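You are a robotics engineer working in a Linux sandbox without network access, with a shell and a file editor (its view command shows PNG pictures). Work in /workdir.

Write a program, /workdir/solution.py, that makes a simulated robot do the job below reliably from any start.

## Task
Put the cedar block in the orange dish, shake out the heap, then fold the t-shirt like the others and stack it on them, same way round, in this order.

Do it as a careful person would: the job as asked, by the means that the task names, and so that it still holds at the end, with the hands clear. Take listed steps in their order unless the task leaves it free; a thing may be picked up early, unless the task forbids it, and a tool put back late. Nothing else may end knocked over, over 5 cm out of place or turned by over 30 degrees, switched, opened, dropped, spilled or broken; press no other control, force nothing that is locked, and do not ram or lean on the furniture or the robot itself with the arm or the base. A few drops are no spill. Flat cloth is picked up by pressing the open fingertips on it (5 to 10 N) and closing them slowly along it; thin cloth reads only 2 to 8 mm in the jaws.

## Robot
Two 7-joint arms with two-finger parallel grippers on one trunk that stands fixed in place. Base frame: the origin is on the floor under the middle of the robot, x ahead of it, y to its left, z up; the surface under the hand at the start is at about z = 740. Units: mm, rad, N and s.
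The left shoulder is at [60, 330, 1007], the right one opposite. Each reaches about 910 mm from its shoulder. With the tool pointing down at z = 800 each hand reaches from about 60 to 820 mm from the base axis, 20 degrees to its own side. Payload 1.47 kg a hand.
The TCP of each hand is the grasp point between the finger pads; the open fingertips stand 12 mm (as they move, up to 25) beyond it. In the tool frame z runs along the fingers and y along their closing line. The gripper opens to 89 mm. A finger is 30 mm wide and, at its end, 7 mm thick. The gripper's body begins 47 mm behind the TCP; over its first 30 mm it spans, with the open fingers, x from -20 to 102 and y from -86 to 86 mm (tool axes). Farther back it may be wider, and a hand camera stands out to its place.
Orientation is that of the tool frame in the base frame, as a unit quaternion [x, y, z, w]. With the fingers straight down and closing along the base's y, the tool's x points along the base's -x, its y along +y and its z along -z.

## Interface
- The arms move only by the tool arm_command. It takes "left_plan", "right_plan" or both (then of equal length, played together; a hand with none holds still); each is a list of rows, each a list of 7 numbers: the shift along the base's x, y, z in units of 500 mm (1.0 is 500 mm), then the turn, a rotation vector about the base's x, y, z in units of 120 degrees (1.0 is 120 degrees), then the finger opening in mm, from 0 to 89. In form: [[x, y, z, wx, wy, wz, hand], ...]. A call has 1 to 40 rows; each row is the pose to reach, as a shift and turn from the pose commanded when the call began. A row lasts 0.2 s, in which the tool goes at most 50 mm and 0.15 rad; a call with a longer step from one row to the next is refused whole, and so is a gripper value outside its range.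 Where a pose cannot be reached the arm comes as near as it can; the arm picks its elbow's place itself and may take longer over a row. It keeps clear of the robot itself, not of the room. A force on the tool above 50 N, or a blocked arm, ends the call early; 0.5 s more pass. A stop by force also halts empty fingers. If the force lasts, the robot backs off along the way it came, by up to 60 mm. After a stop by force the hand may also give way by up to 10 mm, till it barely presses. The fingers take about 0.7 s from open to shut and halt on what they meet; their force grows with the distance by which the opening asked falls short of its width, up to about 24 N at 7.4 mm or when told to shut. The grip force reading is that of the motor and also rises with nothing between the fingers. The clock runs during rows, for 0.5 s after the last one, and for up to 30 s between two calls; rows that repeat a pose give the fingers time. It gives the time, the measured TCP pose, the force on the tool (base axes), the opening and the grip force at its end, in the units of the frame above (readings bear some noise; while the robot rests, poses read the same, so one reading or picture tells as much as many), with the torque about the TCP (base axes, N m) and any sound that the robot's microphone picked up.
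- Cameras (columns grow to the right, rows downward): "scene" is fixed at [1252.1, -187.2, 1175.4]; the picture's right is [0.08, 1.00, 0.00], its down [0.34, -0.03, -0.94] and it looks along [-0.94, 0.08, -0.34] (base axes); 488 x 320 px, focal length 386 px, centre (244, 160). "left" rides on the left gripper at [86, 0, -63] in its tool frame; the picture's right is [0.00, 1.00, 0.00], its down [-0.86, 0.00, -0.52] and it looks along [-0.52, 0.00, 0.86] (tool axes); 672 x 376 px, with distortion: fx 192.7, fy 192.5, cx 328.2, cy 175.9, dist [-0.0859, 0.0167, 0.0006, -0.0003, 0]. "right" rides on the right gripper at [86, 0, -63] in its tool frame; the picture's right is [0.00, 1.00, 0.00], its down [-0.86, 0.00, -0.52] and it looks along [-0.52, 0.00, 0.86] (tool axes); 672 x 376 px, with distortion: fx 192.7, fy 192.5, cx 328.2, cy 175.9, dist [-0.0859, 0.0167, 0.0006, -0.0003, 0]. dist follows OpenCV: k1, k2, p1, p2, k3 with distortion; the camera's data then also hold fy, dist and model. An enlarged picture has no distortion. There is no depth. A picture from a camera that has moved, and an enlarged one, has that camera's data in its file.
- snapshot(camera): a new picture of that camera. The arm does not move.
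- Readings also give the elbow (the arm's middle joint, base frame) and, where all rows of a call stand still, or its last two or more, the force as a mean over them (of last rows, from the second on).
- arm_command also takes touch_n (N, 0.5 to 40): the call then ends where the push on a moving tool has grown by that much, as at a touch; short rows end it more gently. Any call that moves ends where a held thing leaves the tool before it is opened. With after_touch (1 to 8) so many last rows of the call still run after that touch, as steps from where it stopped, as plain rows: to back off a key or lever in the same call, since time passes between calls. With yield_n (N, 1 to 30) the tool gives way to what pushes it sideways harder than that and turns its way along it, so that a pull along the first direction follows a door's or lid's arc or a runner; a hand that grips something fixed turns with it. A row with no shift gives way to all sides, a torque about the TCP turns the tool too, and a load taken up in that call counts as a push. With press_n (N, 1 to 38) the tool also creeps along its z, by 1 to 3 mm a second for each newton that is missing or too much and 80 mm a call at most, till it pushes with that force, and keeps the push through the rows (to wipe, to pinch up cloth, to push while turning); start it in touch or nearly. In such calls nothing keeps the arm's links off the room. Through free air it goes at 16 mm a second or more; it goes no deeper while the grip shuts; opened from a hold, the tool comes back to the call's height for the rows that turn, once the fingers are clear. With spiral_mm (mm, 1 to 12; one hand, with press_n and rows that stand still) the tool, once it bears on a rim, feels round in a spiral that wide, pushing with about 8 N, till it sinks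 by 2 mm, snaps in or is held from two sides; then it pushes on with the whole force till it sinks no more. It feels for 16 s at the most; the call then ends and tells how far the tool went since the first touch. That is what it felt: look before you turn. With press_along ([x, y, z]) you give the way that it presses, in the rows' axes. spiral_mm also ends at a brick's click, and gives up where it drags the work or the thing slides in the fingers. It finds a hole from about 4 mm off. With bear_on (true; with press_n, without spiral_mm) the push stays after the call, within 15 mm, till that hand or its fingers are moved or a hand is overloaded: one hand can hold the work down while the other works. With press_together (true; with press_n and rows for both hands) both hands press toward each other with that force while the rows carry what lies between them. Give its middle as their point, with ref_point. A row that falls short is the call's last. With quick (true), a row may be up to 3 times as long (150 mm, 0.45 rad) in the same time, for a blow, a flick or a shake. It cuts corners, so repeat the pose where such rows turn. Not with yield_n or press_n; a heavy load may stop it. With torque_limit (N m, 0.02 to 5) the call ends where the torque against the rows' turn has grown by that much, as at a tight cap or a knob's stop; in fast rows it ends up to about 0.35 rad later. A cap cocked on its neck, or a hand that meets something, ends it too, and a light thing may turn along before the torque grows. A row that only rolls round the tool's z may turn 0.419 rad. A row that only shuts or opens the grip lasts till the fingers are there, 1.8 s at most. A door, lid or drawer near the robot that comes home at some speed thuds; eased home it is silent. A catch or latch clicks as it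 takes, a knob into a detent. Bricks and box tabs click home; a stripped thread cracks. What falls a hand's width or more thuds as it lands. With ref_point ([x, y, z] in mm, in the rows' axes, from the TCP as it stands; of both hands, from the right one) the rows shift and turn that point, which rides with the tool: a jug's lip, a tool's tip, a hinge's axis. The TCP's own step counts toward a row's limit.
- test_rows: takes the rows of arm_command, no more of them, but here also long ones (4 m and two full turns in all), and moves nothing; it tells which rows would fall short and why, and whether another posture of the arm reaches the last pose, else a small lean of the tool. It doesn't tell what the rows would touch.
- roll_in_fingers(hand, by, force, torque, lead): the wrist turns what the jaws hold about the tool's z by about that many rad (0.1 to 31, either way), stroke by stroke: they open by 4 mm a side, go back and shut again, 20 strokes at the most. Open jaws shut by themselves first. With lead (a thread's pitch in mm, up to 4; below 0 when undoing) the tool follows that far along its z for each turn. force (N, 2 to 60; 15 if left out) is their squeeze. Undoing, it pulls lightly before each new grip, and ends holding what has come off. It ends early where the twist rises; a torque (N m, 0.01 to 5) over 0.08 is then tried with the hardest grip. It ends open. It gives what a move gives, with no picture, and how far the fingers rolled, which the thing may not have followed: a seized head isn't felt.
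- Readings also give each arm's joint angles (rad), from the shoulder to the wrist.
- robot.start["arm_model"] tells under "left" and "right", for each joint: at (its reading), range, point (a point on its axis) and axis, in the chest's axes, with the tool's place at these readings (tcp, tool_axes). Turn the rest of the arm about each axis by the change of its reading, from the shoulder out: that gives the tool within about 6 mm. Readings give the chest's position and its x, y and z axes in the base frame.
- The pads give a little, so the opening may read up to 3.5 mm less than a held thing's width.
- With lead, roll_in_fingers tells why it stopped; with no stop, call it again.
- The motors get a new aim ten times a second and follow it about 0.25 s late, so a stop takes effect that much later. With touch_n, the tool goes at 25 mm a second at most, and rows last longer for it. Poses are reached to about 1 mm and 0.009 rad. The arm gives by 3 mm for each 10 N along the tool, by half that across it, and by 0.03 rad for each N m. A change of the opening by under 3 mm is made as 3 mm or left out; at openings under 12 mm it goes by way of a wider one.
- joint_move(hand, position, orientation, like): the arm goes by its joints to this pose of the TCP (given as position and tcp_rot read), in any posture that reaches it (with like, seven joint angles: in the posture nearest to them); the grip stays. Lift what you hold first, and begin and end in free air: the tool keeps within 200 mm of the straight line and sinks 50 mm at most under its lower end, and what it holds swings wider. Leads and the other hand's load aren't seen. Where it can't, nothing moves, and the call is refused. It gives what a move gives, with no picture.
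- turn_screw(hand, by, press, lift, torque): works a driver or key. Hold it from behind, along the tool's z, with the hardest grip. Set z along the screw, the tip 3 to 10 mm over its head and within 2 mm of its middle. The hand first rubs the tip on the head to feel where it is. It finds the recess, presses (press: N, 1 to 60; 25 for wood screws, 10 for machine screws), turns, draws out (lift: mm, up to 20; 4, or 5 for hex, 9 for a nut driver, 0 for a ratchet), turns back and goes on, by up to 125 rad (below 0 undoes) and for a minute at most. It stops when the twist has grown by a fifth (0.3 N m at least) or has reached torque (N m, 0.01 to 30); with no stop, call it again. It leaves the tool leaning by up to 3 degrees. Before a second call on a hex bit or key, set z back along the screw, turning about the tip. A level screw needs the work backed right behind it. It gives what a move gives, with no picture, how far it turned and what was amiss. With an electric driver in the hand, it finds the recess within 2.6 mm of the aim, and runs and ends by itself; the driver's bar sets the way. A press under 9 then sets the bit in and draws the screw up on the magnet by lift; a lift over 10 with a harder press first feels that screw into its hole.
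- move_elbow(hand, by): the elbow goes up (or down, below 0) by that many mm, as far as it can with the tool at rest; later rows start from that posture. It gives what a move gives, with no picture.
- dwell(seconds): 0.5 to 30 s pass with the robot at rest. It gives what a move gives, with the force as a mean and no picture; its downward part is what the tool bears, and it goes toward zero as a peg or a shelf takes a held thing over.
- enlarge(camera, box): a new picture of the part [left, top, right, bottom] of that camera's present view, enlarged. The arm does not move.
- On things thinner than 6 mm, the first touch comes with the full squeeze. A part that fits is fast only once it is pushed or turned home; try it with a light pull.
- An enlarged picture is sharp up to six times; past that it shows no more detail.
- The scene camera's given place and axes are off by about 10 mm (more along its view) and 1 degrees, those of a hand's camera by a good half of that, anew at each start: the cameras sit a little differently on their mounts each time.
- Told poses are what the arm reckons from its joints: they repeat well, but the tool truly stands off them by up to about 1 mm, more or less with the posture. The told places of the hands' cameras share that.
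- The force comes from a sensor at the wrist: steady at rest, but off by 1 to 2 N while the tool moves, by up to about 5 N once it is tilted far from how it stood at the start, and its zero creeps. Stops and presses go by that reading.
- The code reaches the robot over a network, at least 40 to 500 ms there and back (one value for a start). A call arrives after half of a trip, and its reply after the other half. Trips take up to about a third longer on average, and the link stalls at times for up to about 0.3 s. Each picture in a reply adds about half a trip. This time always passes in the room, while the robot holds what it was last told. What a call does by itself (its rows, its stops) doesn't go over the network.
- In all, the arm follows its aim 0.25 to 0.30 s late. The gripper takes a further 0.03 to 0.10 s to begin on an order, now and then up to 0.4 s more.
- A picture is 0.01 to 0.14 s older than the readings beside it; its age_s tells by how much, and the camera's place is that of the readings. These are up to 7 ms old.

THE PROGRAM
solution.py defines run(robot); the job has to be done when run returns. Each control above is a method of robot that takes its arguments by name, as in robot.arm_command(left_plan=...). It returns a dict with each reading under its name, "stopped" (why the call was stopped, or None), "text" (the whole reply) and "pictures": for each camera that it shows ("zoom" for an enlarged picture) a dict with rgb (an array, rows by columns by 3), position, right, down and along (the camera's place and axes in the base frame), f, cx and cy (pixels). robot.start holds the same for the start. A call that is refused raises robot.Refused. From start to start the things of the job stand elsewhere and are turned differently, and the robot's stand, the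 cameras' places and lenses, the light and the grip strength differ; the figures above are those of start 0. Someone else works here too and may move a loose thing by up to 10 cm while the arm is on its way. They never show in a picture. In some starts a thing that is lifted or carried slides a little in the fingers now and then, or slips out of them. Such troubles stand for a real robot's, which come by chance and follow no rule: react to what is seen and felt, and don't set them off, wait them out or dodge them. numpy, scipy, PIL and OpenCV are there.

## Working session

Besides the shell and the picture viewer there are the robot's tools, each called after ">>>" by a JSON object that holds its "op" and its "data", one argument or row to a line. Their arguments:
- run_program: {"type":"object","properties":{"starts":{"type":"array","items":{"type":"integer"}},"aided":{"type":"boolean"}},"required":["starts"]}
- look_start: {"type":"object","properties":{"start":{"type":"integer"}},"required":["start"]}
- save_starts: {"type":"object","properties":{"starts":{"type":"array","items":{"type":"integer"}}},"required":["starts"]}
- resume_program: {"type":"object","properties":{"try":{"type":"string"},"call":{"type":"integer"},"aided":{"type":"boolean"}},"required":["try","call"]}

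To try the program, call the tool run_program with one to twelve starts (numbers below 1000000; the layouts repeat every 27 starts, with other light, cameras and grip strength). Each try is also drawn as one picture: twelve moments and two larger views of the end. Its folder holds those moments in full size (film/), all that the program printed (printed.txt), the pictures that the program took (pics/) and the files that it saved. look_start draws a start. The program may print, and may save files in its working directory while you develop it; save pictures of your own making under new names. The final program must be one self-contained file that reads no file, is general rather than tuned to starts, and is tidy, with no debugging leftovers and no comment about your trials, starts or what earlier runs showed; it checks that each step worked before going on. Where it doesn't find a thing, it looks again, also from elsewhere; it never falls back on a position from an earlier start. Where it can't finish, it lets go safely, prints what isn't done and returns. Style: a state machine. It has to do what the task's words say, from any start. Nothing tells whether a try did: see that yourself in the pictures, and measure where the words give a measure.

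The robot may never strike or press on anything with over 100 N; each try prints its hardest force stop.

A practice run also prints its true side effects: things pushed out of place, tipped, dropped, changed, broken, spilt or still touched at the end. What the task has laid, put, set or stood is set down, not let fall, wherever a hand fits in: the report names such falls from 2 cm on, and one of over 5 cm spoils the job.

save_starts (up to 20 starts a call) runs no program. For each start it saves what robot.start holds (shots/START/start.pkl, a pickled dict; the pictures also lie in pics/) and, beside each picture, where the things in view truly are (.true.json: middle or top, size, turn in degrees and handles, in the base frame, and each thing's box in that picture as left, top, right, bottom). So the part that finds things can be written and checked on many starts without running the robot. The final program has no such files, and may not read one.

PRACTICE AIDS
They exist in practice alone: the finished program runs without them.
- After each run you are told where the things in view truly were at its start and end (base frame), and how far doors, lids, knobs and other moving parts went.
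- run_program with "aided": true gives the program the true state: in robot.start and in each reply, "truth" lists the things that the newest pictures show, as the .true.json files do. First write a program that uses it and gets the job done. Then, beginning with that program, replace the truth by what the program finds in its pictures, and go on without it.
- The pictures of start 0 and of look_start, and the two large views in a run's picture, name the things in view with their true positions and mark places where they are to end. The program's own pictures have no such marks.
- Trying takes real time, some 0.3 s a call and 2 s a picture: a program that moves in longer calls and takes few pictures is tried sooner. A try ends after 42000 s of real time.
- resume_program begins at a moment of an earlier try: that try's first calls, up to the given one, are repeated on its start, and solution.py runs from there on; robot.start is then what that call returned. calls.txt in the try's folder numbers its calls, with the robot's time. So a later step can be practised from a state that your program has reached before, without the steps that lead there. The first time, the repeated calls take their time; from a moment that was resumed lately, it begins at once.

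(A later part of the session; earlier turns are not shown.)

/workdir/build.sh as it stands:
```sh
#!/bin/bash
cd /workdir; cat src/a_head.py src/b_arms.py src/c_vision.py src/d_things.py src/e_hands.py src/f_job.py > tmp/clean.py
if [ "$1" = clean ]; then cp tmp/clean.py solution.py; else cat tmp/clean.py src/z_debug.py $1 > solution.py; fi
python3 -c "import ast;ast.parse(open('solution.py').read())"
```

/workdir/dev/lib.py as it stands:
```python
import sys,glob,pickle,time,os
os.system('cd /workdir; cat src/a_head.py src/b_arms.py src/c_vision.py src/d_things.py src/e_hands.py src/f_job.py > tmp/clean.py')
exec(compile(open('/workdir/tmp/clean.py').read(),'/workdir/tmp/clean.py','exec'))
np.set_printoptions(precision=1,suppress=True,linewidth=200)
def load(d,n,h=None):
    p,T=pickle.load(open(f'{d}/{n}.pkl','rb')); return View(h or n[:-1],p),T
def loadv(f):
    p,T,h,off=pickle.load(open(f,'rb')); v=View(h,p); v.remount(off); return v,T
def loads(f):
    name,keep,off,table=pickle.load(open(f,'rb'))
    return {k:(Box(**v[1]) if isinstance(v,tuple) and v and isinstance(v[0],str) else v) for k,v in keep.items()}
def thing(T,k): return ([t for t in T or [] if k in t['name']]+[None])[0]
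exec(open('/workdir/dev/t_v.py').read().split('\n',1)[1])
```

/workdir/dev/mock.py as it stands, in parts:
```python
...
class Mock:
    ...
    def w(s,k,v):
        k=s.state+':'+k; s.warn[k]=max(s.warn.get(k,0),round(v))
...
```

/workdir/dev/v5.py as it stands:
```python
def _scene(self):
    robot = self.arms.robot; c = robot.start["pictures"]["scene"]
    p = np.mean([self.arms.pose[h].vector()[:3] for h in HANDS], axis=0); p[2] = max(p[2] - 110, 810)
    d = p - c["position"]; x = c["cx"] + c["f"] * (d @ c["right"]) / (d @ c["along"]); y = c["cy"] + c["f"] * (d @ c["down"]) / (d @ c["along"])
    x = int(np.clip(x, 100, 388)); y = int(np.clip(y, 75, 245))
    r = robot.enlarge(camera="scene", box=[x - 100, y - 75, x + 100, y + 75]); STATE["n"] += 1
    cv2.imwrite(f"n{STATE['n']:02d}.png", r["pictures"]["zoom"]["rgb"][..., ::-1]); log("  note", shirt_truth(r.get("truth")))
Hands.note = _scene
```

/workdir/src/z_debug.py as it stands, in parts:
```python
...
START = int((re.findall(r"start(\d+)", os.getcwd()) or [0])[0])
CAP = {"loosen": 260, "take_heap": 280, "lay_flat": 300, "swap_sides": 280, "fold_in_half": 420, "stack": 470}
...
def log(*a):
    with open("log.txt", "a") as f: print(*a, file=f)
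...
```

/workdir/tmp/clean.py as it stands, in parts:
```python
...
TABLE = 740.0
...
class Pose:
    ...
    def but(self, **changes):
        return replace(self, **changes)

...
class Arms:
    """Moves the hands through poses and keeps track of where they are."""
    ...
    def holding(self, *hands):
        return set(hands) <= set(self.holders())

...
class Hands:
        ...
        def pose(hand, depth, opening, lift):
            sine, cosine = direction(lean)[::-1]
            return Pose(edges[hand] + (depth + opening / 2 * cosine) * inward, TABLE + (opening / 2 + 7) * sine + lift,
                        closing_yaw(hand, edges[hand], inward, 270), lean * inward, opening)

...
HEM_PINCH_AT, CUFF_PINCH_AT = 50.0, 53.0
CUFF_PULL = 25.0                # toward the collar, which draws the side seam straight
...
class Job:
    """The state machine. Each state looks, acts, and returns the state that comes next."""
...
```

```bash
cd /workdir && cat src/f_job.py
```

```text
# ---------------------------------------------------------------- the job

FOLD_AT = 81.0                  # half width at which the sides are turned in; the folds bulge beyond it
HEM_PINCH_AT, CUFF_PINCH_AT = 50.0, 53.0
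CUFF_PULL = 25.0                # toward the collar, which draws the side seam straight
HEM_SHORT_OF_COLLAR = 20.0
SPIN_LAG = 16.0                 # the folded shirt twists this much before it follows the fingers
TRAY_REACH = 128.0              # from the middle of the pile to a finger that touches the tray's side
BESIDE_PILE = 265.0             # from the middle of the pile to that of the folded shirt next to it
EASY_REACH = 790.0              # from a shoulder, over the table


class Job:
    """The state machine. Each state looks, acts, and returns the state that comes next."""

    STEPS = ("putting the block in the dish", "shaking out the heap", "folding the t-shirt", "stacking the t-shirt")
    TRIES = 12
    FRESH_STARTS = 3
    SHAKES_IN_A_ROW = 3

    def __init__(self, robot):
        self.arms = Arms(robot)
        self.hands = Hands(self.arms)
        self.eyes = Eyes(robot, self.arms)
        self.steps_done = self.repeats = self.misses = self.fresh_starts = 0
        self.pile_level = TABLE + 46
        self.pile = self.pile_home = self.dish = self.block = self.support = None
        self.cloth = self.frame = self.shirt_at = None
        self.shirt_level = TABLE
        self.trailing = None        # the way in which the part that hung lowest lies
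        self.shakes_left = self.SHAKES_IN_A_ROW

    def run(self, state):
        entries, self.repeats = Counter(), 0
        while state is not None:
            entries[state] += self.repeats == 0
            if max(entries[state], self.repeats) > self.TRIES:
                raise GiveUp(f"{state.__name__.replace('_', ' ')} failed too often")
            following = state()
            self.repeats = self.repeats + 1 if following == state else 0
            state = following

    def leave_off(self):
        """Set down what the hands hold and take them away."""
        arms, holders = self.arms, self.arms.holders()
        if holders:
            arms.move({hand: [arms.pose[hand].but(z=TABLE + 5)] for hand in holders}, step=5, touch_n=3)
            arms.move({hand: [arms.pose[hand].but(grip=OPEN)] for hand in holders})
        arms.make_room()

    # What several states need.

    def after_miss(self, state):
        """Try again from this state; every third time, loosen the shirt and begin it anew."""
        self.misses += 1
        return state if self.misses % 3 else self.loosen

    def see_pile(self):
        self.pile = self.eyes.locate("pile", lambda view, near: find_pile(view, near, self.pile_level), self.pile and self.pile.middle)

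    def see_shirt(self, thickness=3.0, height=560.0, hand=None):
        level = self.shirt_level + thickness
        self.cloth = self.eyes.locate("shirt", lambda view, near: Cloth.find(view, near, level), self.shirt_at, height, hand)
        self.shirt_at = self.cloth.middle
        return self.cloth

    def lowest_corner(self):
        return None if self.trailing is None else int(np.argmax(self.cloth.outline @ self.trailing))

    def near_end(self, margin, least=255.0):
        """The x nearest to the robot at which cloth is laid."""
        return max(self.eyes.table.corners()[:, 0].min() + margin, least)

    def is_free(self, place, margin):
        return (place[0] > self.near_end(margin) and self.eyes.table.beyond(place) < -margin
                and min(self.pile.beyond(place) - 25, self.dish.beyond(place)) > margin)

    def lane(self, *parts, wish=0.0, past_pile=True):
        """The y nearest the wish at which parts (x from, x to, half width) lie free on the table."""
        ys = np.arange(-600.0, 600.0, 5)
        sides = self.eyes.table.corners()[:, 1]
        room = np.minimum(ys - sides.min(), sides.max() - ys) - max(part[2] for part in parts)
        for corners in [self.dish.corners()] + [self.pile.corners(25)] * past_pile:
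            low, high = corners.min(axis=0), corners.max(axis=0)
            for start, end, half in parts:
                if start < high[0] and end > low[0]:
                    room = np.minimum(room, np.maximum(low[1] - ys, ys - high[1]) - half)
        return ys[np.argmin(abs(ys - wish) + 20 * np.maximum(15 - room, 0))]

    def abreast(self, x, y, z, half_span):
        """Both hands side by side, with their jaws closing along x."""
        return {hand: Pose(np.array([x, y + SIDE[hand] * half_span]), z, SIDE[hand] * (90.0 if abs(pose.yaw) < 180 else 270.0))
                for hand, pose in self.arms.pose.items()}

    def both(self, *stations, **options):
        """Take the shirt through these stations, provided that both hands have it."""
        if self.arms.holding(*HANDS):
            self.arms.move({hand: [station[hand] for station in stations] for hand in HANDS}, **options)

    def is_laid(self):
        return max(pose.z for pose in self.arms.pose.values()) < TABLE + 70

    def tray_is_away(self):
        return self.pile_home is not None and math.fabs(self.pile_home.middle[1] - self.pile.middle[1]) > 20

    def slide_tray(self, dy):
        facing, shift = np.sign(dy) * left_of(self.pile.axis), np.array([0.0, dy])
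        self.hands.push(self.pile.middle - TRAY_REACH * facing, facing, shift)
        self.pile = replace(self.pile, middle=self.pile.middle + shift)

    # States: the block.

    def survey(self):
        for hand in HANDS:
            self.arms.unwind(hand)
        self.eyes.survey()
        self.see_pile()
        return self.find_block

    def find_block(self):
        def on_its_support(view, near):
            block = find_block(view, near, self.pile_level)
            if block and self.pile.beyond(block.middle) < 10:
                return block, self.pile_level
            block = find_block(view, near, TABLE + 3)
            return block and (block, TABLE + 3)

        self.dish = self.eyes.locate("dish", find_dish, self.dish and self.dish.middle, 380.0)
        self.block, self.support = self.eyes.locate("block", on_its_support, self.block and self.block.middle, 380.0)
        if self.dish.beyond(self.block.corners()).max() < 0:
            self.steps_done = 1
            self.see_pile()
            return self.take_heap
        return self.move_block

    def move_block(self):
        arms, block, dish = self.arms, self.block, self.dish
        hand = nearer_hand(block.middle, dish.middle)
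        grip = Pose(block.middle, self.support + BLOCK_HEIGHT + 12, closing_yaw(hand, block.middle, left_of(block.axis)), grip=block.width + 24)
        arms.make_room(hand)
        arms.approach({hand: grip})
        arms.move({hand: [grip.but(z=self.support - 15)]}, step=5, touch_n=2)
        touched = arms.pose[hand].z + tip_recess(grip.grip)
        if touched > self.support + 0.6 * BLOCK_HEIGHT:
            return self.find_block
        held = grip.but(z=touched + 4, grip=max(block.width - 16, 0))
        arms.move({hand: [held.but(grip=grip.grip), held]}, rest=2)
        if arms.width(hand) < held.grip + 3:
            arms.move({hand: [held.but(grip=grip.grip)]})
            return self.find_block
        if self.support > TABLE + BLOCK_HEIGHT:
            self.pile_level = touched
        yaw = held.yaw + wrapped(heading(dish.axis) - heading(block.axis), 180)
        over = held.but(xy=dish.middle, z=TABLE + 26, yaw=yaw_near(hand, dish.middle, yaw, 180, 180))
        before = over.shifted(45 * unit(block.middle - dish.middle)).but(z=self.pile_level + 14)
        if arms.move({hand: [held.but(z=before.z), before, over]}):
            arms.move({hand: [over.but(z=TABLE)]}, step=4, touch_n=3)
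            self.block = replace(block, middle=dish.middle)
        free = arms.pose[hand].but(grip=min(arms.width(hand) + 11, OPEN))
        arms.move({hand: [free, free, free.shifted(dz=40)]})
        return self.find_block

    # States: from the heap to a flat shirt.

    def take_heap(self):
        """Pinch the two corners that lie farthest apart; once it has hung, one of them is that which was lowest."""
        cloth = self.see_shirt(2.0, 480.0)
        corners = cloth.farthest_corners(self.lowest_corner())
        poses = {hand: corner_pinch(hand, cloth, corners[hand]) for hand in HANDS}
        if max(np.linalg.norm(pose.lean) for pose in poses.values()) > 27 and self.repeats < 3 and self.draw_nearer(corners):
            return self.take_heap
        return self.shake_out if self.hands.pinch(poses) else self.after_miss(self.take_heap)

    def draw_nearer(self, corners):
        """Draw the heap along by one corner till each hand gets at its own. False if that would not help."""
        cloth = self.cloth
        tips = {hand: cloth.outline[index] for hand, index in corners.items()}
        drags = ((lead, direction(heading(tips[lead] - cloth.middle) + swerve), length)
                 for length in range(0, 600, 10) for swerve in sorted(range(-50, 51, 10), key=abs) for lead in HANDS)
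        for lead, onward, length in drags:
            moved = {hand: tips[hand] + max(length - (0 if hand == lead else 40), 0) * onward for hand in HANDS}
            if all(distance(moved[hand], SHOULDER[hand][:2]) < 750 for hand in HANDS) and self.is_free(moved[lead], 60):
                break
        else:
            return False
        if length == 0:
            return False
        hand = nearer_hand(tips[lead])
        pose = corner_pinch(hand, cloth, corners[lead])
        if self.hands.pinch({hand: pose}):
            start = pose.but(grip=0.0)
            end = start.but(xy=pose.xy + max(length, 60) * onward, z=TABLE + 5, lean=(0, 0))
            self.arms.move({hand: [start.shifted(10 * onward, 25), end.shifted(-15 * onward, 20), end]}, step=35)
            self.hands.let_go([hand], onward, 25.0)
            self.shirt_at = cloth.middle + (length - 40) * onward
        return True

    def shake_out(self):
        """Lift the shirt by the two corners, pull them apart, shake it and draw it out over the table."""
        arms, x = self.arms, self.near_end(45)
        y = self.lane((x - 40, x + 140, 250), (x, x + 430, 170))
        start = dict(arms.pose)
        half = max(arms.gap() / 2, 180.0)
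        up = self.abreast(x + 300, y, 1080.0, half)
        halfway = {hand: start[hand].toward(up[hand], 0.4).but(z=960.0) for hand in HANDS}
        self.both({hand: pose.shifted(dz=70) for hand, pose in start.items()}, halfway, up)
        self.both({hand: arms.pose[hand].shifted((0, SIDE[hand] * (300 - half))) for hand in HANDS}, step=5, touch_n=3)
        half = arms.gap() / 2 - 5
        self.both(self.abreast(x + 330, y, 1075.0, half))
        self.hands.shake(0, 110)
        self.both(*(self.abreast(x + dx, y, z, half) for dx, z in ((400, 1050), (60, 800), (0, 760))))
        if not self.is_laid():
            return self.lay_trailing
        self.hands.let_go(HANDS, TOWARD_ROBOT, 20.0)
        self.shirt_at, self.trailing = np.array([x + 140, y]), -TOWARD_ROBOT
        self.shakes_left -= 1
        return self.judge_shirt

    def judge_shirt(self):
        """See how the shirt lies and choose what it needs next."""
        cloth = self.see_shirt()
        if min(thing.beyond(cloth.outline).min() for thing in (self.pile, self.dish)) < -10:
            return self.loosen
        self.frame, face_down = cloth.lying_open(), cloth.daisy is None
        if self.frame and face_down and self.frame.axis[0] > 0.95:
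            self.steps_done = 2
            return self.spread_sleeves
        self.frame = cloth.hem() or self.frame
        if self.frame is None:
            return self.take_heap if self.shakes_left > 0 or self.trailing is None else self.rehang
        # Hung by its hem and laid toward the robot, it lands on its front only if it lies one way round.
        return self.lay_flat if face_down == (self.frame.axis[0] > 0) else self.swap_sides

    def lay_flat(self):
        """Hang the shirt by its hem, shake it and lay it on its front, with the collar away from the robot."""
        arms, hem = self.arms, self.frame
        if not self.hands.pinch(hem_pinches(self.cloth, hem, 18, 150)):
            return self.after_miss(self.judge_shirt)
        x = self.near_end(30)
        y = self.lane((x + 230, x + 400, 245), (x, x + 500, 175))
        start, half = dict(arms.pose), arms.gap() / 2 - 2
        up = self.abreast(x + 360, y, 1215.0, half)
        halfway = {hand: start[hand].toward(up[hand], 0.5).shifted(50 * hem.axis) for hand in HANDS}
        self.both({hand: pose.shifted(dz=55) for hand, pose in start.items()}, halfway, up)
        self.hands.shake(-60, 0)
        stations = ((515, 1195), (400, 1095), (285, 995), (172, 893), (75, 800), (GRIP_DEPTH + 12, 760), (GRIP_DEPTH, 746))
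        self.both(*(self.abreast(x + dx, y, z, half) for dx, z in stations))
        if not self.is_laid():
            return self.lay_trailing
        self.hands.let_go(HANDS, TOWARD_ROBOT)
        self.shirt_at, self.trailing = np.array([x + 220, y]), -TOWARD_ROBOT
        return self.judge_shirt

    def swap_sides(self):
        """Pinch the right end of the hem with the left hand, so that the shirt will lie the other way round."""
        corner = self.cloth.outermost(self.frame, (-1, -np.sign(self.frame.axis[0])))
        return self.lay_trailing if self.hands.pinch({"left": corner_pinch("left", self.cloth, corner)}) else self.after_miss(self.judge_shirt)

    def loosen(self):
        """Pinch the corner that is easiest to get at, to begin anew with a shirt that went wrong."""
        self.fresh_starts += self.repeats == 0
        if self.fresh_starts > self.FRESH_STARTS:
            raise GiveUp("the shirt went wrong too often")
        self.steps_done, self.shakes_left = 1, 0
        cloth = self.see_shirt(5.0, 480.0)
        corners = cloth.farthest_corners()
        hands = sorted(HANDS, key=lambda hand: distance(cloth.outline[corners[hand]], SHOULDER[hand][:2]))
        hand = hands[self.repeats % 2]
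        pose = corner_pinch(hand, cloth, corners[hand])
        return self.lay_trailing if self.hands.pinch({hand: pose}, feel_from=self.pile_level + 45) else self.loosen

    def rehang(self):
        """Pinch only the corner that hung lowest; hung from there, the shirt loses its folds."""
        self.shakes_left = self.SHAKES_IN_A_ROW
        corner = self.lowest_corner()
        hand = nearer_hand(self.cloth.outline[corner])
        return self.lay_trailing if self.hands.pinch({hand: corner_pinch(hand, self.cloth, corner)}) else self.judge_shirt

    def lay_trailing(self):
        """Lift the shirt with the one hand that holds it, shake it and lay it out toward that hand's side."""
        arms = self.arms
        self.shirt_level, self.trailing = TABLE, None
        for hand in arms.holders()[:1]:
            arms.move({OTHER[hand]: [arms.pose[OTHER[hand]].but(grip=OPEN)]})
            arms.make_room(hand)
            x, onward = self.near_end(170, 420.0), np.array([0.0, SIDE[hand]])
            self.shirt_at = np.array([x, self.lane((x - 130, x + 130, 260))])
            end = self.shirt_at + 260 * onward
            top = Pose(end - min(500, end @ onward + 200) * onward, 1240.0, closing_yaw(hand, self.shirt_at, onward))
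            arms.move({hand: [arms.lifted(hand, 1050.0), top]})
            self.hands.shake(0, -100)
            arms.move({hand: [top.but(xy=end - 40 * onward, z=TABLE + 60), top.but(xy=end, z=TABLE + 12)]})
            self.hands.let_go([hand], onward, 20.0)
            self.trailing = -onward
        return self.judge_shirt

    # States: folding.

    def spread_sleeves(self):
        """Draw the cuffs out till the sleeves lie flat."""
        strokes = {}
        for hand in HANDS:
            cuffs = self.cloth.cuff(self.frame, SIDE[hand])
            if cuffs is None:
                return self.after_miss(self.lay_flat)
            start, end = (cuff.world(cuff.length - 14, -SIDE[hand] * inset) for cuff, inset in zip(cuffs, (9, 11)))
            strokes[hand] = Pose(start, TABLE + 4, closing_yaw(hand, start, left_of(self.frame.axis))), end - start, 0.0
        if self.repeats == 3 or max(np.linalg.norm(shift) for _, shift, _ in strokes.values()) < 14:
            return self.fold_sides
        self.hands.rub(strokes)
        self.frame = self.see_shirt().lying_open()
        return self.spread_sleeves if self.frame else self.judge_shirt

    def next_flap(self):
        """The edge that has to be turned in next, as frames that point into the cloth: where it lies, and where it belongs when flat."""
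        cloth, frame = self.cloth, self.frame
        for side in (-1, 1):
            inward = -side * left_of(frame.axis)
            near_hem = frame.world(HEM_PINCH_AT, cloth.sides(frame, HEM_PINCH_AT)[side < 0])
            widest = cloth.outline[cloth.outermost(frame, (0, side))]
            cuffs = cloth.cuff(frame, side)
            if side * frame.local(near_hem)[1] > FOLD_AT + 40:
                return [Box(near_hem, inward)] * 2
            if cuffs:
                return [Box(cuff.world(min(cuff.length - 20, CUFF_PINCH_AT)), -side * left_of(cuff.axis)) for cuff in cuffs]
            if side * frame.local(widest)[1] > FOLD_AT + 40:
                return [Box(widest, inward)] * 2
        return None

    def fold_sides(self):
        """Turn each side in, first near the hem and then by the cuff."""
        hem = self.frame.middle
        frame = self.frame = Box(hem, unit(self.cloth.collar(self.frame) - hem))
        flap = self.next_flap()
        if flap is None or self.repeats == 8:
            return self.fold_in_half
        edge, flat = flap
        (u, v), across = frame.local(flat.world(GRIP_DEPTH)), left_of(frame.axis)
        pull, height = (0.0, 15.0) if u < ARMPIT[0] - 30 else (CUFF_PULL, 22.0)
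        goal = frame.world(u + pull, 2 * FOLD_AT * np.sign(v) - v)
        onward = 2 * (flat.axis @ across) * across - flat.axis
        held = self.hands.turn_in(edge.middle, edge.axis, goal, onward, height)
        self.see_shirt(5.0, hand=nearer_hand(edge.middle, goal))
        return self.fold_sides if held else self.after_miss(self.fold_sides)

    def fold_in_half(self):
        """Lay the hem over to just short of the collar."""
        arms, cloth, frame = self.arms, self.cloth, self.frame
        left, right = cloth.sides(frame, 35)
        hem = Box(frame.world(0, (left + right) / 2), frame.axis, 0.0, left - right)
        poses = hem_pinches(cloth, hem, 22, 270)
        if not self.hands.pinch(poses):
            self.see_shirt(6.0)
            return self.after_miss(self.fold_in_half)
        goal = frame.world(frame.local(cloth.collar(frame))[0] - HEM_SHORT_OF_COLLAR - GRIP_DEPTH, np.mean(cloth.sides(frame, 350)))
        half, ways = distance(poses["left"].xy, poses["right"].xy) / 2, {}
        for hand, pose in poses.items():
            start = pose.but(grip=0.0)
            end = start.but(xy=goal + SIDE[hand] * half * left_of(frame.axis), z=TABLE + 26, lean=(0, 0))
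            ways[hand] = arc(start, within_reach(hand, end), 125.0, 17)
        if not arms.move(ways) and not self.is_laid():
            return self.lay_trailing
        self.hands.let_go(HANDS, frame.axis)
        self.shirt_at = frame.world(320)
        return self.line_up

    # States: stacking.

    def line_up(self):
        """Bring the folded shirt, with its collar toward the robot, and the pile to where both hands reach them."""
        self.see_pile()
        cloth = self.see_shirt(12.0, 450.0)
        packet = self.frame = cloth.packet(self.frame.axis)
        if (cloth.daisy is not None or not cloth.is_neat(packet)) and self.fresh_starts < self.FRESH_STARTS:
            return self.loosen
        self.steps_done = 3
        x, pile_y = self.near_end(120, 350.0), self.pile.middle[1]
        y = self.lane((x - 120, x + 120, 125), (x + 120, x + 170, 80), wish=np.clip(pile_y + BESIDE_PILE, 0, 60), past_pile=False)
        slide = y - BESIDE_PILE - pile_y
        too_far = distance(self.pile.world(FOLDED_LENGTH / 2, HANDS_APART / 2), SHOULDER["left"][:2]) > EASY_REACH
        shift, turn = (x, y) - packet.middle, wrapped(180 - heading(packet.axis))
        in_place = np.linalg.norm(shift) < 35 and abs(turn) < 12 + 2 * self.repeats
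        if slide < -30 or slide > 30 and too_far and in_place:
            self.pile_home = self.pile_home or self.pile
            self.slide_tray(slide)
        elif not in_place:
            hand, turn = nearer_hand(packet.middle, (x, y)), turn + np.clip(2 * turn, -SPIN_LAG, SPIN_LAG)
            yaw = closing_yaw(hand, packet.middle, packet.axis, 180 - SIDE[hand] * turn / 2)
            self.hands.rub({hand: (Pose(packet.middle, TABLE + 11, yaw, grip=OPEN), shift, turn)})
            self.frame, self.shirt_at = replace(packet, axis=TOWARD_ROBOT), np.array([x, y])
        else:
            return self.stack
        return self.line_up

    def stack(self):
        """Take the folded shirt by both ends of its fold and lay it face up on the pile."""
        packet, half = self.frame, np.clip(self.frame.width / 2 - 24, HANDS_APART / 2, 69)
        edges = {hand: np.array([self.cloth.ends(packet, -SIDE[hand] * half, 15)[0], -SIDE[hand] * half]) for hand in HANDS}
        if not self.hands.scoop({hand: packet.world(*edge) for hand, edge in edges.items()}, packet.axis):
            return self.after_miss(self.line_up)
        if not self.hands.turn_onto(packet, {hand: edge + (SCOOP_DEPTH, 0) for hand, edge in edges.items()}, self.pile, self.pile_level):
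            return self.lay_trailing
        self.shirt_at, self.shirt_level = self.pile.middle, self.pile_level
        return self.check_stack

    def check_stack(self):
        """See that the shirt lies face up and squarely on the pile."""
        cloth = self.see_shirt(12.0, 420.0)
        if cloth.daisy is None or not cloth.is_neat(cloth.packet(self.pile.axis)) or not cloth.covers(self.pile):
            return self.loosen
        self.steps_done = 4
        return None

    def return_tray(self):
        """Slide the tray back to where it stood."""
        if not self.tray_is_away():
            return None
        offset = self.shirt_at - self.pile.middle
        self.slide_tray(self.pile_home.middle[1] - self.pile.middle[1])
        if self.shirt_level > TABLE:
            self.shirt_at = self.pile.middle + offset
            self.pile = replace(self.pile, middle=self.see_shirt(12.0, 420.0).middle - offset)
        else:
            self.see_pile()
        return self.return_tray


def run(robot):
    job = Job(robot)
    for first in (job.survey, job.return_tray):
        try:
            job.run(first)
        except (GiveUp, robot.Refused) as reason:
            print(f"Stopped: {reason}")
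        job.leave_off()
    undone = job.STEPS[job.steps_done:] + ("putting the tray back",) * job.tray_is_away()
    print("Not done: " + ", ".join(undone) if undone else "Done.")
```

```bash
cd /workdir && cp -r src src_025 && head -7 dev/v5.py > dev/v7.py && cat >> dev/v7.py <<'EOF'
VARIANT = (START - 135) % 3
if VARIANT == 1: CUFF_PINCH_AT, HEM_PINCH_AT = 42.0, 70.0
if VARIANT == 2: CUFF_PULL = 40.0
CAP.update({"loosen": 600, "take_heap": 640, "lay_flat": 660, "swap_sides": 640, "rehang": 640, "spread_sleeves": 560, "fold_in_half": 640, "stack": 700})
# state, number of poses in the way, poses to keep, hand that opens
FAULT = {139: ("shake_out", 3, 2, "right"), 140: ("lay_flat", 3, 3, "left"), 141: ("fold_in_half", 17, 9, "right"),
         142: ("stack", 4, 2, "left"), 143: ("stack", 5, 2, "right"), 144: ("fold_sides", None, None, None)}.get(START)
_move = Arms.move
def _faulty(self, ways, *a, **k):
    if FAULT and not STATE.get("faulted") and STATE["name"] == FAULT[0] and "press_n" not in k and self.holding(*ways):
        n, keep, hand = len(next(iter(ways.values()))), FAULT[2], FAULT[3]
        one = FAULT[1] is None and n >= 9
        if one: keep, hand = n // 2, next(iter(ways))
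        if one or n == FAULT[1] and len(ways) == 2 and all(w[-1].grip == 0 for w in ways.values()) and max(w[-1].z for w in ways.values()) > TABLE + 24:
            STATE["faulted"] = True; log("  TEST DROP", hand)
            _move(self, {h: w[:keep] for h, w in ways.items()}, *a, **k)
            _move(self, {hand: [self.pose[hand].but(grip=40.0)]}, rest=3)
            _move(self, {hand: [self.pose[hand].but(grip=0.0)]})
            if FAULT[0] == "stack": CAP["spread_sleeves"] = 0
            return False
    return _move(self, ways, *a, **k)
Arms.move = _faulty
if START in (135, 136, 137):
    _check = Job.check_stack
    def check_stack(self):
        following = _check(self); log("  TEST LOOSEN; verdict was", following and following.__name__); CAP["spread_sleeves"] = 0
        return self.loosen
    Job.check_stack = check_stack
EOF
./build.sh dev/v7.py && cat dev/mock.py | head -80
```

```text
exec(open('/workdir/dev/lib.py').read())
import json
class Refused(Exception): pass
class Mock:
    Refused=Refused
    def __init__(s,n):
        s.start=pickle.load(open(f'shots/{n}/start.pkl','rb')); s.r=dict(s.start); s.rows=0; s.calls=0; s.job=None; s.state=''; s.warn={}; s.t={}
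    def w(s,k,v):
        k=s.state+':'+k; s.warn[k]=max(s.warn.get(k,0),round(v))
    def joint_move(s,**k): return s.r
    def snapshot(s,**k): return s.r
    def arm_command(s,**k):
        r=dict(s.r); r['stopped']=None; s.calls+=1; track={}
        for h in HANDS:
            P=k.get(h+'_plan')
            if P is None: continue
            P=np.array(P); assert 1<=len(P)<=40
            q=3 if k.get('quick') else 1
            d=np.diff(np.vstack([np.zeros(3),P[:,:3]*500]),axis=0); R=Rotation.from_rotvec(np.vstack([np.zeros(3),P[:,3:6]*math.radians(120)]))
            a=(R[1:]*R[:-1].inv()).magnitude()
            if np.linalg.norm(d,axis=1).max()>50*q: s.w('STEP',np.linalg.norm(d,axis=1).max())
            if a.max()>0.15*q: s.w('TURN',a.max()*100)
            p0=np.array(s.r[h+'_position']); R0=Rotation.from_quat(s.r[h+'_tcp_rot']); yaw=s.job.arms.pose[h].yaw; track[h]=[]
            for i,row in enumerate(P):
                pos=p0+row[:3]*500; rot=R[i+1]*R0
                f=rot.apply([0,0,1]); tip=pos+25*f
                lean=math.degrees(math.acos(np.clip(-f[2],-1,1)))*unit(f[:2]); y=heading((tilt(lean).inv()*rot).apply([-1,0,0])); yaw+=wrapped(y-yaw)
                pose=Pose(tip[:2],tip[2],yaw,lean); track[h].append(pose)
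                j=SIDE[h]*(yaw-azimuth(h,tip[:2]))
                if not 12<j<348: s.w('J7'+h[0],abs(j-180))
                if out_of_reach(h,pose)>8: s.w('reach'+h[0],out_of_reach(h,pose))
                if tip[2]<770 and np.linalg.norm(lean)>22 and s.state not in('stack','fold_sides'): s.w('lowlean'+h[0],np.linalg.norm(lean))
                if k.get('touch_n') and s.state=='move_block' and tip[2]<(782 if row[6]>50 else 748): r['stopped']='touch'; break
                if k.get('touch_n') and s.state in('line_up','return_tray') and tip[2]<728: r['stopped']='touch'; break
            r[h+'_position']=pos.tolist(); r[h+'_tcp_rot']=rot.as_quat().tolist(); r[h+'_joint angles']=[0]*6+[math.radians(j-180)]
            r[h+'_grip_width']=max(P[-1,6],3.0) if s.state!='move_block' else max(P[-1,6],37)
            n=len(P)
        for i in range(n):
            ps=[(track[h][min(i,len(track[h])-1)] if h in track else s.job.arms.pose[h]) for h in HANDS]
            pts=[np.array([p.behind_tip(l) for l in (90,180,270)]+[p.behind_tip(90)+p.rotation().apply([70,0,0])]) for p in ps]
            g=np.linalg.norm(pts[0][:,None]-pts[1],axis=2).min()
            if g<120: s.w('close',120-g)
        s.t[s.state]=s.t.get(s.state,0)+n*0.2+0.8
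        s.r=r; return r
def synth(frame,half,white=False):
    half=np.array(half); poly=np.vstack([half,half[::-1]*(1,-1)])
    W=frame.world(*poly.T); org=W.mean(axis=0)-460; rgb=np.zeros((613,613,3),'u1'); rgb[:]=(110,135,150)
    cv2.fillPoly(rgb,[np.round((W-org)/1.5).astype('i4')],(220,130,160))
    if white: cv2.circle(rgb,tuple(np.round((frame.world(150)-org)/1.5).astype(int).tolist()),25,(230,230,230),-1)
    top=Map(rgb,org,1.5); return Cloth(top,top.patches(top.shirt,8000,gap=8)[0],frame.world(150) if white else None)
FULL=[(0,0),HEM_CORNER,ARMPIT,CUFF_LOW,CUFF_TIP,SHOULDER_POINT,COLLAR_TIP,NAPE]
def truth(n):
    T={}
    for f in glob.glob(f'shots/{n}/pics/*.true.json'):
        J=json.load(open(f)); J=J if isinstance(J,list) else J.get('things',J.get('truth'))
        for t in J: T.setdefault(t['name'],t)
    return list(T.values())
def synth2(frame,left,right,white=False):
    poly=np.vstack([left,np.array(right)[::-1]*(1,-1)])
    W=frame.world(*poly.T); org=W.mean(axis=0)-460; rgb=np.zeros((613,613,3),'u1'); rgb[:]=(110,135,150)
    cv2.fillPoly(rgb,[np.round((W-org)/1.5).astype('i4')],(220,130,160))
    top=Map(rgb,org,1.5); return Cloth(top,top.patches(top.shirt,8000,gap=8)[0],None)
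HALF1=[(0,0),(0,91),(60,100),(245,160),(245,198),(318,245),SHOULDER_POINT,COLLAR_TIP,NAPE]
HALF2=[(0,0),(0,91),(408,93),COLLAR_TIP,NAPE]
PACK=[(-112,0),(-112,92),(87,94),(112,52),(101,0)]
def go(n,face=True,script=None):
    T=truth(n); m=Mock(n); job=Job(m); m.job=job
    ctr=lambda k:np.array(thing(T,k).get('centre') or thing(T,k).get('top'))[:2]
    pile=Box(ctr('teal'),direction(thing(T,'teal')['yaw']+90),217,180); dish=Box(ctr('dish'),direction(thing(T,'dish')['yaw']),120,90); tray=ctr('teal')
    job.eyes.table=Box(np.array([min(175+50*round((tray[0]-345)/50),325)+400,tray[1]+830-650]),direction(90),1300,800)
    job.eyes.survey=job.eyes.sweep; job.eyes.picture=lambda h,b:None
    S={'last':None,'n':0}; C=pickle.load(open('tmp/cal016.pkl','rb'))
    def locate(colour,find,near=None,height=420.0,hand=None):
        if colour=='pile': th=job.pile or pile
        elif colour=='dish': th=dish
        elif colour=='block': th=(Box(dish.middle,dish.axis,70,38),743) if S['last']=='move_block' else (Box(ctr('block'),direction(thing(T,'block')['yaw']),70,38),786)
        else:
            L=S['last']
            if m.state=='take_heap':
                k=n if n in C else 0
```

>>> {"op": "run_program", "data": {
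  "starts": [135,136,137,138,139,140,141,142,143,144,145,146],
  "aided": true
}}

```text
start 135: the program ran to its end; ended at 629 s after 300 calls; force stops 0; side effects: none; picture: runs/025_start135/film.png
truly, at the start (base frame, mm): cedar block middle [355.0, -492.0, 796.0], turned 170.0 degrees; orange dish top [574.0, -469.0, 743.0], turned -89.0 degrees; pink daisy t-shirt middle [627.0, 205.0, 772.0], its own corners (two of the hem, then the upper outer ends) [[632.0, 125.0, 741.0], [623.0, 198.0, 741.0], [725.0, 255.0, 741.0], [551.0, 149.0, 741.0]], the middle of its top edge [648.0, 289.0, 745.0], 21% lying open; folded teal t-shirt middle [354.0, -491.0, 776.0], turned -98.0 degrees; folded yellow t-shirt middle [352.0, -493.0, 755.0], turned -101.0 degrees; shirt tray middle [351.0, -487.0, 744.0], turned -100.0 degrees; orange dish middle [574.0, -469.0, 748.0], turned -89.0 degrees
truly, at the end (base frame, mm): cedar block middle [573.0, -473.0, 754.0], turned 91.0 degrees; orange dish top [574.0, -469.0, 743.0], turned -89.0 degrees; pink daisy t-shirt middle [434.0, -56.0, 756.0], its own corners (two of the hem, then the upper outer ends) [[470.0, 13.0, 741.0], [420.0, 169.0, 747.0], [527.0, 51.0, 748.0], [412.0, -224.0, 741.0]], the middle of its top edge [473.0, -209.0, 755.0], 39% lying open; folded teal t-shirt middle [354.0, -491.0, 776.0], turned -98.0 degrees; folded yellow t-shirt middle [352.0, -493.0, 755.0], turned -101.0 degrees; shirt tray middle [352.0, -487.0, 744.0], turned -100.0 degrees
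Stopped: judge shirt failed too often
Not done: shaking out the heap, folding the t-shirt, stacking the t-shirt

start 136: the program ran to its end; ended at 619 s after 258 calls; force stops 0; side effects: none; picture: runs/025_start136/film.png
truly, at the start (base frame, mm): cedar block middle [405.0, -337.0, 796.0], turned -169.0 degrees; orange dish top [618.0, -353.0, 743.0], turned -91.0 degrees; pink daisy t-shirt middle [612.0, 294.0, 772.0], its own corners (two of the hem, then the upper outer ends) [[618.0, 215.0, 741.0], [608.0, 288.0, 741.0], [709.0, 346.0, 741.0], [536.0, 238.0, 741.0]], the middle of its top edge [632.0, 379.0, 745.0], 21% lying open; folded teal t-shirt middle [404.0, -336.0, 776.0], turned -78.0 degrees; folded yellow t-shirt middle [403.0, -327.0, 755.0], turned -81.0 degrees; shirt tray middle [400.0, -334.0, 744.0], turned -79.0 degrees; orange dish middle [618.0, -353.0, 748.0], turned -91.0 degrees
truly, at the end (base frame, mm): cedar block middle [620.0, -351.0, 754.0], turned 89.0 degrees; orange dish top [618.0, -353.0, 743.0], turned -91.0 degrees; pink daisy t-shirt middle [373.0, -339.0, 800.0], its own corners (two of the hem, then the upper outer ends) [[437.0, -247.0, 790.0], [455.0, -357.0, 790.0], [405.0, -296.0, 800.0], [426.0, -354.0, 812.0]], the middle of its top edge [482.0, -296.0, 788.0], 29% lying open; folded teal t-shirt middle [383.0, -329.0, 776.0], turned -70.0 degrees
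Stopped: time cap
Not done: shaking out the heap, folding the t-shirt, stacking the t-shirt

start 137: the program ran to its end; ended at 649 s after 309 calls; force stops 0; side effects: none; picture: runs/025_start137/film.png
truly, at the start (base frame, mm): cedar block middle [469.0, -331.0, 796.0], turned -178.0 degrees; orange dish top [672.0, -352.0, 743.0], turned -83.0 degrees; pink daisy t-shirt middle [742.0, 318.0, 772.0], its own corners (two of the hem, then the upper outer ends) [[762.0, 241.0, 741.0], [740.0, 311.0, 741.0], [830.0, 385.0, 741.0], [677.0, 250.0, 741.0]], the middle of its top edge [749.0, 404.0, 745.0], 21% lying open; folded teal t-shirt middle [467.0, -330.0, 776.0], turned -87.0 degrees; folded yellow t-shirt middle [467.0, -325.0, 755.0], turned -90.0 degrees; shirt tray middle [465.0, -327.0, 744.0], turned -88.0 degrees; orange dish middle [672.0, -352.0, 748.0], turned -83.0 degrees
truly, at the end (base frame, mm): cedar block middle [672.0, -353.0, 754.0], turned 97.0 degrees; orange dish top [672.0, -352.0, 743.0], turned -83.0 degrees; pink daisy t-shirt middle [477.0, 56.0, 745.0], its own corners (two of the hem, then the upper outer ends) [[392.0, -87.0, 763.0], [369.0, 212.0, 751.0], [542.0, 227.0, 746.0], [584.0, -174.0, 748.0]], the middle of its top edge [666.0, 65.0, 743.0], 80% lying open
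Stopped: judge shirt failed too often
Not done: shaking out the heap, folding the t-shirt, stacking the t-shirt

start 138: the program ran to its end; ended at 326 s after 166 calls; force stops 0; side effects: none; picture: runs/025_start138/film.png
truly, at the start (base frame, mm): cedar block middle [334.0, -359.0, 796.0], turned 180.0 degrees; orange dish top [564.0, -398.0, 743.0], turned -105.0 degrees; pink daisy t-shirt middle [531.0, 282.0, 772.0], its own corners (two of the hem, then the upper outer ends) [[540.0, 203.0, 741.0], [527.0, 275.0, 741.0], [626.0, 338.0, 741.0], [457.0, 223.0, 741.0]], the middle of its top edge [548.0, 367.0, 745.0], 20% lying open; folded teal t-shirt middle [333.0, -358.0, 776.0], turned -89.0 degrees; folded yellow t-shirt middle [332.0, -355.0, 755.0], turned -91.0 degrees; shirt tray middle [330.0, -355.0, 744.0], turned -90.0 degrees; orange dish middle [564.0, -398.0, 748.0], turned -105.0 degrees
truly, at the end (base frame, mm): cedar block middle [567.0, -401.0, 754.0], turned -105.0 degrees; orange dish top [564.0, -398.0, 743.0], turned -105.0 degrees; pink daisy t-shirt middle [318.0, -351.0, 799.0], its own corners (two of the hem, then the upper outer ends) [[424.0, -256.0, 759.0], [403.0, -404.0, 793.0], [330.0, -349.0, 799.0], [356.0, -367.0, 812.0]], the middle of its top edge [437.0, -341.0, 788.0], 30% lying open; folded teal t-shirt middle [333.0, -358.0, 776.0], turned -89.0 degrees; folded yellow t-shirt middle [332.0, -355.0, 755.0], turned -91.0 degrees
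Done.

start 139: the program ran to its end; ended at 523 s after 234 calls; force stops 0; side effects: none; picture: runs/025_start139/film.png
truly, at the start (base frame, mm): cedar block middle [500.0, -335.0, 796.0], turned 178.0 degrees; orange dish top [710.0, -321.0, 743.0], turned -90.0 degrees; pink daisy t-shirt middle [784.0, 302.0, 772.0], its own corners (two of the hem, then the upper outer ends) [[807.0, 226.0, 741.0], [782.0, 295.0, 741.0], [869.0, 374.0, 741.0], [722.0, 231.0, 741.0]], the middle of its top edge [787.0, 389.0, 745.0], 20% lying open; folded teal t-shirt middle [499.0, -334.0, 776.0], turned -91.0 degrees; folded yellow t-shirt middle [497.0, -332.0, 755.0], turned -94.0 degrees; shirt tray middle [496.0, -331.0, 744.0], turned -92.0 degrees
truly, at the end (base frame, mm): cedar block middle [711.0, -325.0, 754.0], turned -90.0 degrees; orange dish top [710.0, -321.0, 743.0], turned -90.0 degrees; pink daisy t-shirt middle [464.0, 51.0, 752.0], its own corners (two of the hem, then the upper outer ends) [[502.0, 122.0, 742.0], [487.0, 322.0, 742.0], [511.0, -24.0, 759.0], [376.0, -144.0, 761.0]], the middle of its top edge [455.0, -95.0, 747.0], 48% lying open
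Stopped: judge shirt failed too often
Not done: shaking out the heap, folding the t-shirt, stacking the t-shirt

start 140: the program ran to its end; ended at 521 s after 243 calls; force stops 0; side effects: none; picture: runs/025_start140/film.png
truly, at the start (base frame, mm): cedar block middle [350.0, -371.0, 796.0], turned 174.0 degrees; orange dish top [559.0, -321.0, 743.0], turned -89.0 degrees; pink daisy t-shirt middle [547.0, 308.0, 772.0], its own corners (two of the hem, then the upper outer ends) [[545.0, 228.0, 741.0], [543.0, 301.0, 741.0], [650.0, 348.0, 741.0], [466.0, 259.0, 741.0]], the middle of its top edge [577.0, 389.0, 745.0], 21% lying open; folded teal t-shirt middle [349.0, -370.0, 776.0], turned -94.0 degrees; folded yellow t-shirt middle [347.0, -370.0, 755.0], turned -97.0 degrees; shirt tray middle [346.0, -366.0, 744.0], turned -96.0 degrees; orange dish middle [559.0, -321.0, 748.0], turned -89.0 degrees
truly, at the end (base frame, mm): cedar block middle [562.0, -320.0, 754.0], turned 91.0 degrees; orange dish top [559.0, -321.0, 743.0], turned -89.0 degrees; pink daisy t-shirt middle [343.0, -365.0, 800.0], its own corners (two of the hem, then the upper outer ends) [[440.0, -366.0, 800.0], [429.0, -417.0, 793.0], [385.0, -342.0, 796.0], [386.0, -410.0, 803.0]], the middle of its top edge [450.0, -376.0, 792.0], 27% lying open; folded teal t-shirt middle [351.0, -367.0, 776.0], turned -100.0 degrees; folded yellow t-shirt middle [351.0, -364.0, 755.0], turned -102.0 degrees
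Done.

start 141: the program ran to its end; ended at 570 s after 275 calls; force stops 0; side effects: none; picture: runs/025_start141/film.png
truly, at the start (base frame, mm): cedar block middle [400.0, -407.0, 796.0], turned 170.0 degrees; orange dish top [619.0, -453.0, 743.0], turned -95.0 degrees; pink daisy t-shirt middle [683.0, 228.0, 772.0], its own corners (two of the hem, then the upper outer ends) [[655.0, 154.0, 741.0], [677.0, 224.0, 741.0], [793.0, 233.0, 741.0], [590.0, 209.0, 741.0]], the middle of its top edge [737.0, 296.0, 745.0], 20% lying open; folded teal t-shirt middle [399.0, -406.0, 776.0], turned -99.0 degrees; folded yellow t-shirt middle [397.0, -408.0, 755.0], turned -101.0 degrees; shirt tray middle [396.0, -403.0, 744.0], turned -100.0 degrees
truly, at the end (base frame, mm): cedar block middle [618.0, -456.0, 754.0], turned 86.0 degrees; orange dish top [619.0, -453.0, 743.0], turned -95.0 degrees; pink daisy t-shirt middle [347.0, -9.0, 745.0], its own corners (two of the hem, then the upper outer ends) [[397.0, -25.0, 742.0], [259.0, -273.0, 742.0], [537.0, -125.0, 749.0], [234.0, 231.0, 745.0]], the middle of its top edge [468.0, 123.0, 742.0], 68% lying open; folded teal t-shirt middle [398.0, -404.0, 776.0], turned -99.0 degrees; folded yellow t-shirt middle [397.0, -406.0, 755.0], turned -102.0 degrees; shirt tray middle [396.0, -401.0, 744.0], turned -100.0 degrees
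Stopped: judge shirt failed too often
Not done: folding the t-shirt, stacking the t-shirt

start 142: the program ran to its end; ended at 617 s after 298 calls; force stops 0; side effects: none; picture: runs/025_start142/film.png
truly, at the start (base frame, mm): cedar block middle [416.0, -332.0, 796.0], turned 176.0 degrees; orange dish top [621.0, -326.0, 743.0], turned -87.0 degrees; pink daisy t-shirt middle [645.0, 288.0, 772.0], its own corners (two of the hem, then the upper outer ends) [[652.0, 209.0, 741.0], [641.0, 281.0, 741.0], [741.0, 342.0, 741.0], [570.0, 230.0, 741.0]], the middle of its top edge [664.0, 373.0, 745.0], 20% lying open; folded teal t-shirt middle [415.0, -331.0, 776.0], turned -93.0 degrees; folded yellow t-shirt middle [414.0, -330.0, 755.0], turned -95.0 degrees; shirt tray middle [413.0, -327.0, 744.0], turned -94.0 degrees
truly, at the end (base frame, mm): cedar block middle [625.0, -327.0, 754.0], turned 94.0 degrees; orange dish top [621.0, -326.0, 743.0], turned -87.0 degrees; pink daisy t-shirt middle [354.0, 80.0, 750.0], its own corners (two of the hem, then the upper outer ends) [[425.0, 139.0, 748.0], [320.0, 294.0, 742.0], [545.0, 169.0, 749.0], [263.0, -108.0, 761.0]], the middle of its top edge [428.0, -60.0, 748.0], 58% lying open; folded teal t-shirt middle [415.0, -338.0, 776.0], turned -93.0 degrees
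Stopped: judge shirt failed too often
Not done: stacking the t-shirt

start 143: the program ran to its end; ended at 708 s after 307 calls; force stops 0; side effects: none; picture: runs/025_start143/film.png
truly, at the start (base frame, mm): cedar block middle [451.0, -627.0, 796.0], turned 169.0 degrees; orange dish top [670.0, -592.0, 743.0], turned -82.0 degrees; pink daisy t-shirt middle [656.0, 68.0, 772.0], its own corners (two of the hem, then the upper outer ends) [[657.0, -11.0, 741.0], [652.0, 62.0, 741.0], [757.0, 113.0, 741.0], [577.0, 17.0, 741.0]], the middle of its top edge [682.0, 151.0, 745.0], 21% lying open; folded teal t-shirt middle [450.0, -626.0, 776.0], turned -99.0 degrees; folded yellow t-shirt middle [448.0, -627.0, 755.0], turned -102.0 degrees; shirt tray middle [448.0, -622.0, 744.0], turned -101.0 degrees
truly, at the end (base frame, mm): cedar block middle [671.0, -590.0, 754.0], turned 97.0 degrees; orange dish top [670.0, -592.0, 743.0], turned -82.0 degrees; pink daisy t-shirt middle [458.0, -604.0, 805.0], its own corners (two of the hem, then the upper outer ends) [[527.0, -593.0, 798.0], [502.0, -676.0, 793.0], [489.0, -585.0, 809.0], [514.0, -637.0, 809.0]], the middle of its top edge [576.0, -578.0, 777.0], 25% lying open; folded teal t-shirt middle [448.0, -627.0, 776.0], turned -95.0 degrees; folded yellow t-shirt middle [446.0, -628.0, 755.0], turned -97.0 degrees; shirt tray middle [445.0, -624.0, 744.0], turned -96.0 degrees
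Done.

start 144: the program ran to its end; ended at 385 s after 186 calls; force stops 0; side effects: none; picture: runs/025_start144/film.png
truly, at the start (base frame, mm): cedar block middle [505.0, -381.0, 796.0], turned -168.0 degrees; orange dish top [723.0, -398.0, 743.0], turned -89.0 degrees; pink daisy t-shirt middle [809.0, 279.0, 772.0], its own corners (two of the hem, then the upper outer ends) [[840.0, 206.0, 741.0], [808.0, 272.0, 741.0], [886.0, 359.0, 741.0], [755.0, 202.0, 741.0]], the middle of its top edge [803.0, 366.0, 745.0], 20% lying open; folded teal t-shirt middle [504.0, -380.0, 776.0], turned -77.0 degrees; folded yellow t-shirt middle [503.0, -371.0, 755.0], turned -80.0 degrees; shirt tray middle [500.0, -377.0, 744.0], turned -78.0 degrees
truly, at the end (base frame, mm): cedar block middle [726.0, -398.0, 754.0], turned 92.0 degrees; orange dish top [723.0, -398.0, 743.0], turned -89.0 degrees; pink daisy t-shirt middle [488.0, -388.0, 800.0], its own corners (two of the hem, then the upper outer ends) [[568.0, -330.0, 795.0], [569.0, -421.0, 801.0], [491.0, -362.0, 799.0], [494.0, -360.0, 808.0]], the middle of its top edge [607.0, -364.0, 788.0], 30% lying open
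Done.

start 145: the program ran to its end; ended at 391 s after 178 calls; force stops 0; side effects: none; picture: runs/025_start145/film.png
truly, at the start (base frame, mm): cedar block middle [402.0, -618.0, 796.0], turned 171.0 degrees; orange dish top [623.0, -638.0, 743.0], turned -102.0 degrees; pink daisy t-shirt middle [678.0, 27.0, 772.0], its own corners (two of the hem, then the upper outer ends) [[686.0, -52.0, 741.0], [674.0, 20.0, 741.0], [774.0, 81.0, 741.0], [603.0, -31.0, 741.0]], the middle of its top edge [696.0, 112.0, 745.0], 20% lying open; folded teal t-shirt middle [401.0, -617.0, 776.0], turned -98.0 degrees; folded yellow t-shirt middle [399.0, -619.0, 755.0], turned -101.0 degrees; shirt tray middle [398.0, -614.0, 744.0], turned -99.0 degrees
truly, at the end (base frame, mm): cedar block middle [622.0, -640.0, 754.0], turned 77.0 degrees; orange dish top [623.0, -638.0, 743.0], turned -102.0 degrees; pink daisy t-shirt middle [388.0, -619.0, 802.0], its own corners (two of the hem, then the upper outer ends) [[474.0, -603.0, 799.0], [463.0, -669.0, 798.0], [421.0, -592.0, 806.0], [443.0, -654.0, 810.0]], the middle of its top edge [505.0, -615.0, 788.0], 28% lying open; folded teal t-shirt middle [401.0, -618.0, 776.0], turned -92.0 degrees; folded yellow t-shirt middle [400.0, -617.0, 755.0], turned -95.0 degrees; shirt tray middle [399.0, -614.0, 744.0], turned -93.0 degrees
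Done.

start 146: the program ran to its end; ended at 385 s after 168 calls; force stops 0; side effects: none; picture: runs/025_start146/film.png
truly, at the start (base frame, mm): cedar block middle [451.0, -280.0, 796.0], turned 171.0 degrees; orange dish top [668.0, -304.0, 743.0], turned -91.0 degrees; pink daisy t-shirt middle [741.0, 353.0, 772.0], its own corners (two of the hem, then the upper outer ends) [[727.0, 275.0, 741.0], [736.0, 347.0, 741.0], [848.0, 378.0, 741.0], [653.0, 317.0, 741.0]], the middle of its top edge [782.0, 429.0, 745.0], 21% lying open; folded teal t-shirt middle [450.0, -279.0, 776.0], turned -97.0 degrees; folded yellow t-shirt middle [448.0, -282.0, 755.0], turned -100.0 degrees; shirt tray middle [448.0, -275.0, 744.0], turned -99.0 degrees; orange dish middle [668.0, -304.0, 748.0], turned -91.0 degrees
truly, at the end (base frame, mm): cedar block middle [669.0, -308.0, 754.0], turned -90.0 degrees; orange dish top [668.0, -304.0, 743.0], turned -91.0 degrees; pink daisy t-shirt middle [442.0, -281.0, 802.0], its own corners (two of the hem, then the upper outer ends) [[539.0, -252.0, 803.0], [507.0, -381.0, 788.0], [480.0, -273.0, 792.0], [483.0, -315.0, 807.0]], the middle of its top edge [548.0, -299.0, 788.0], 29% lying open
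Done.
```

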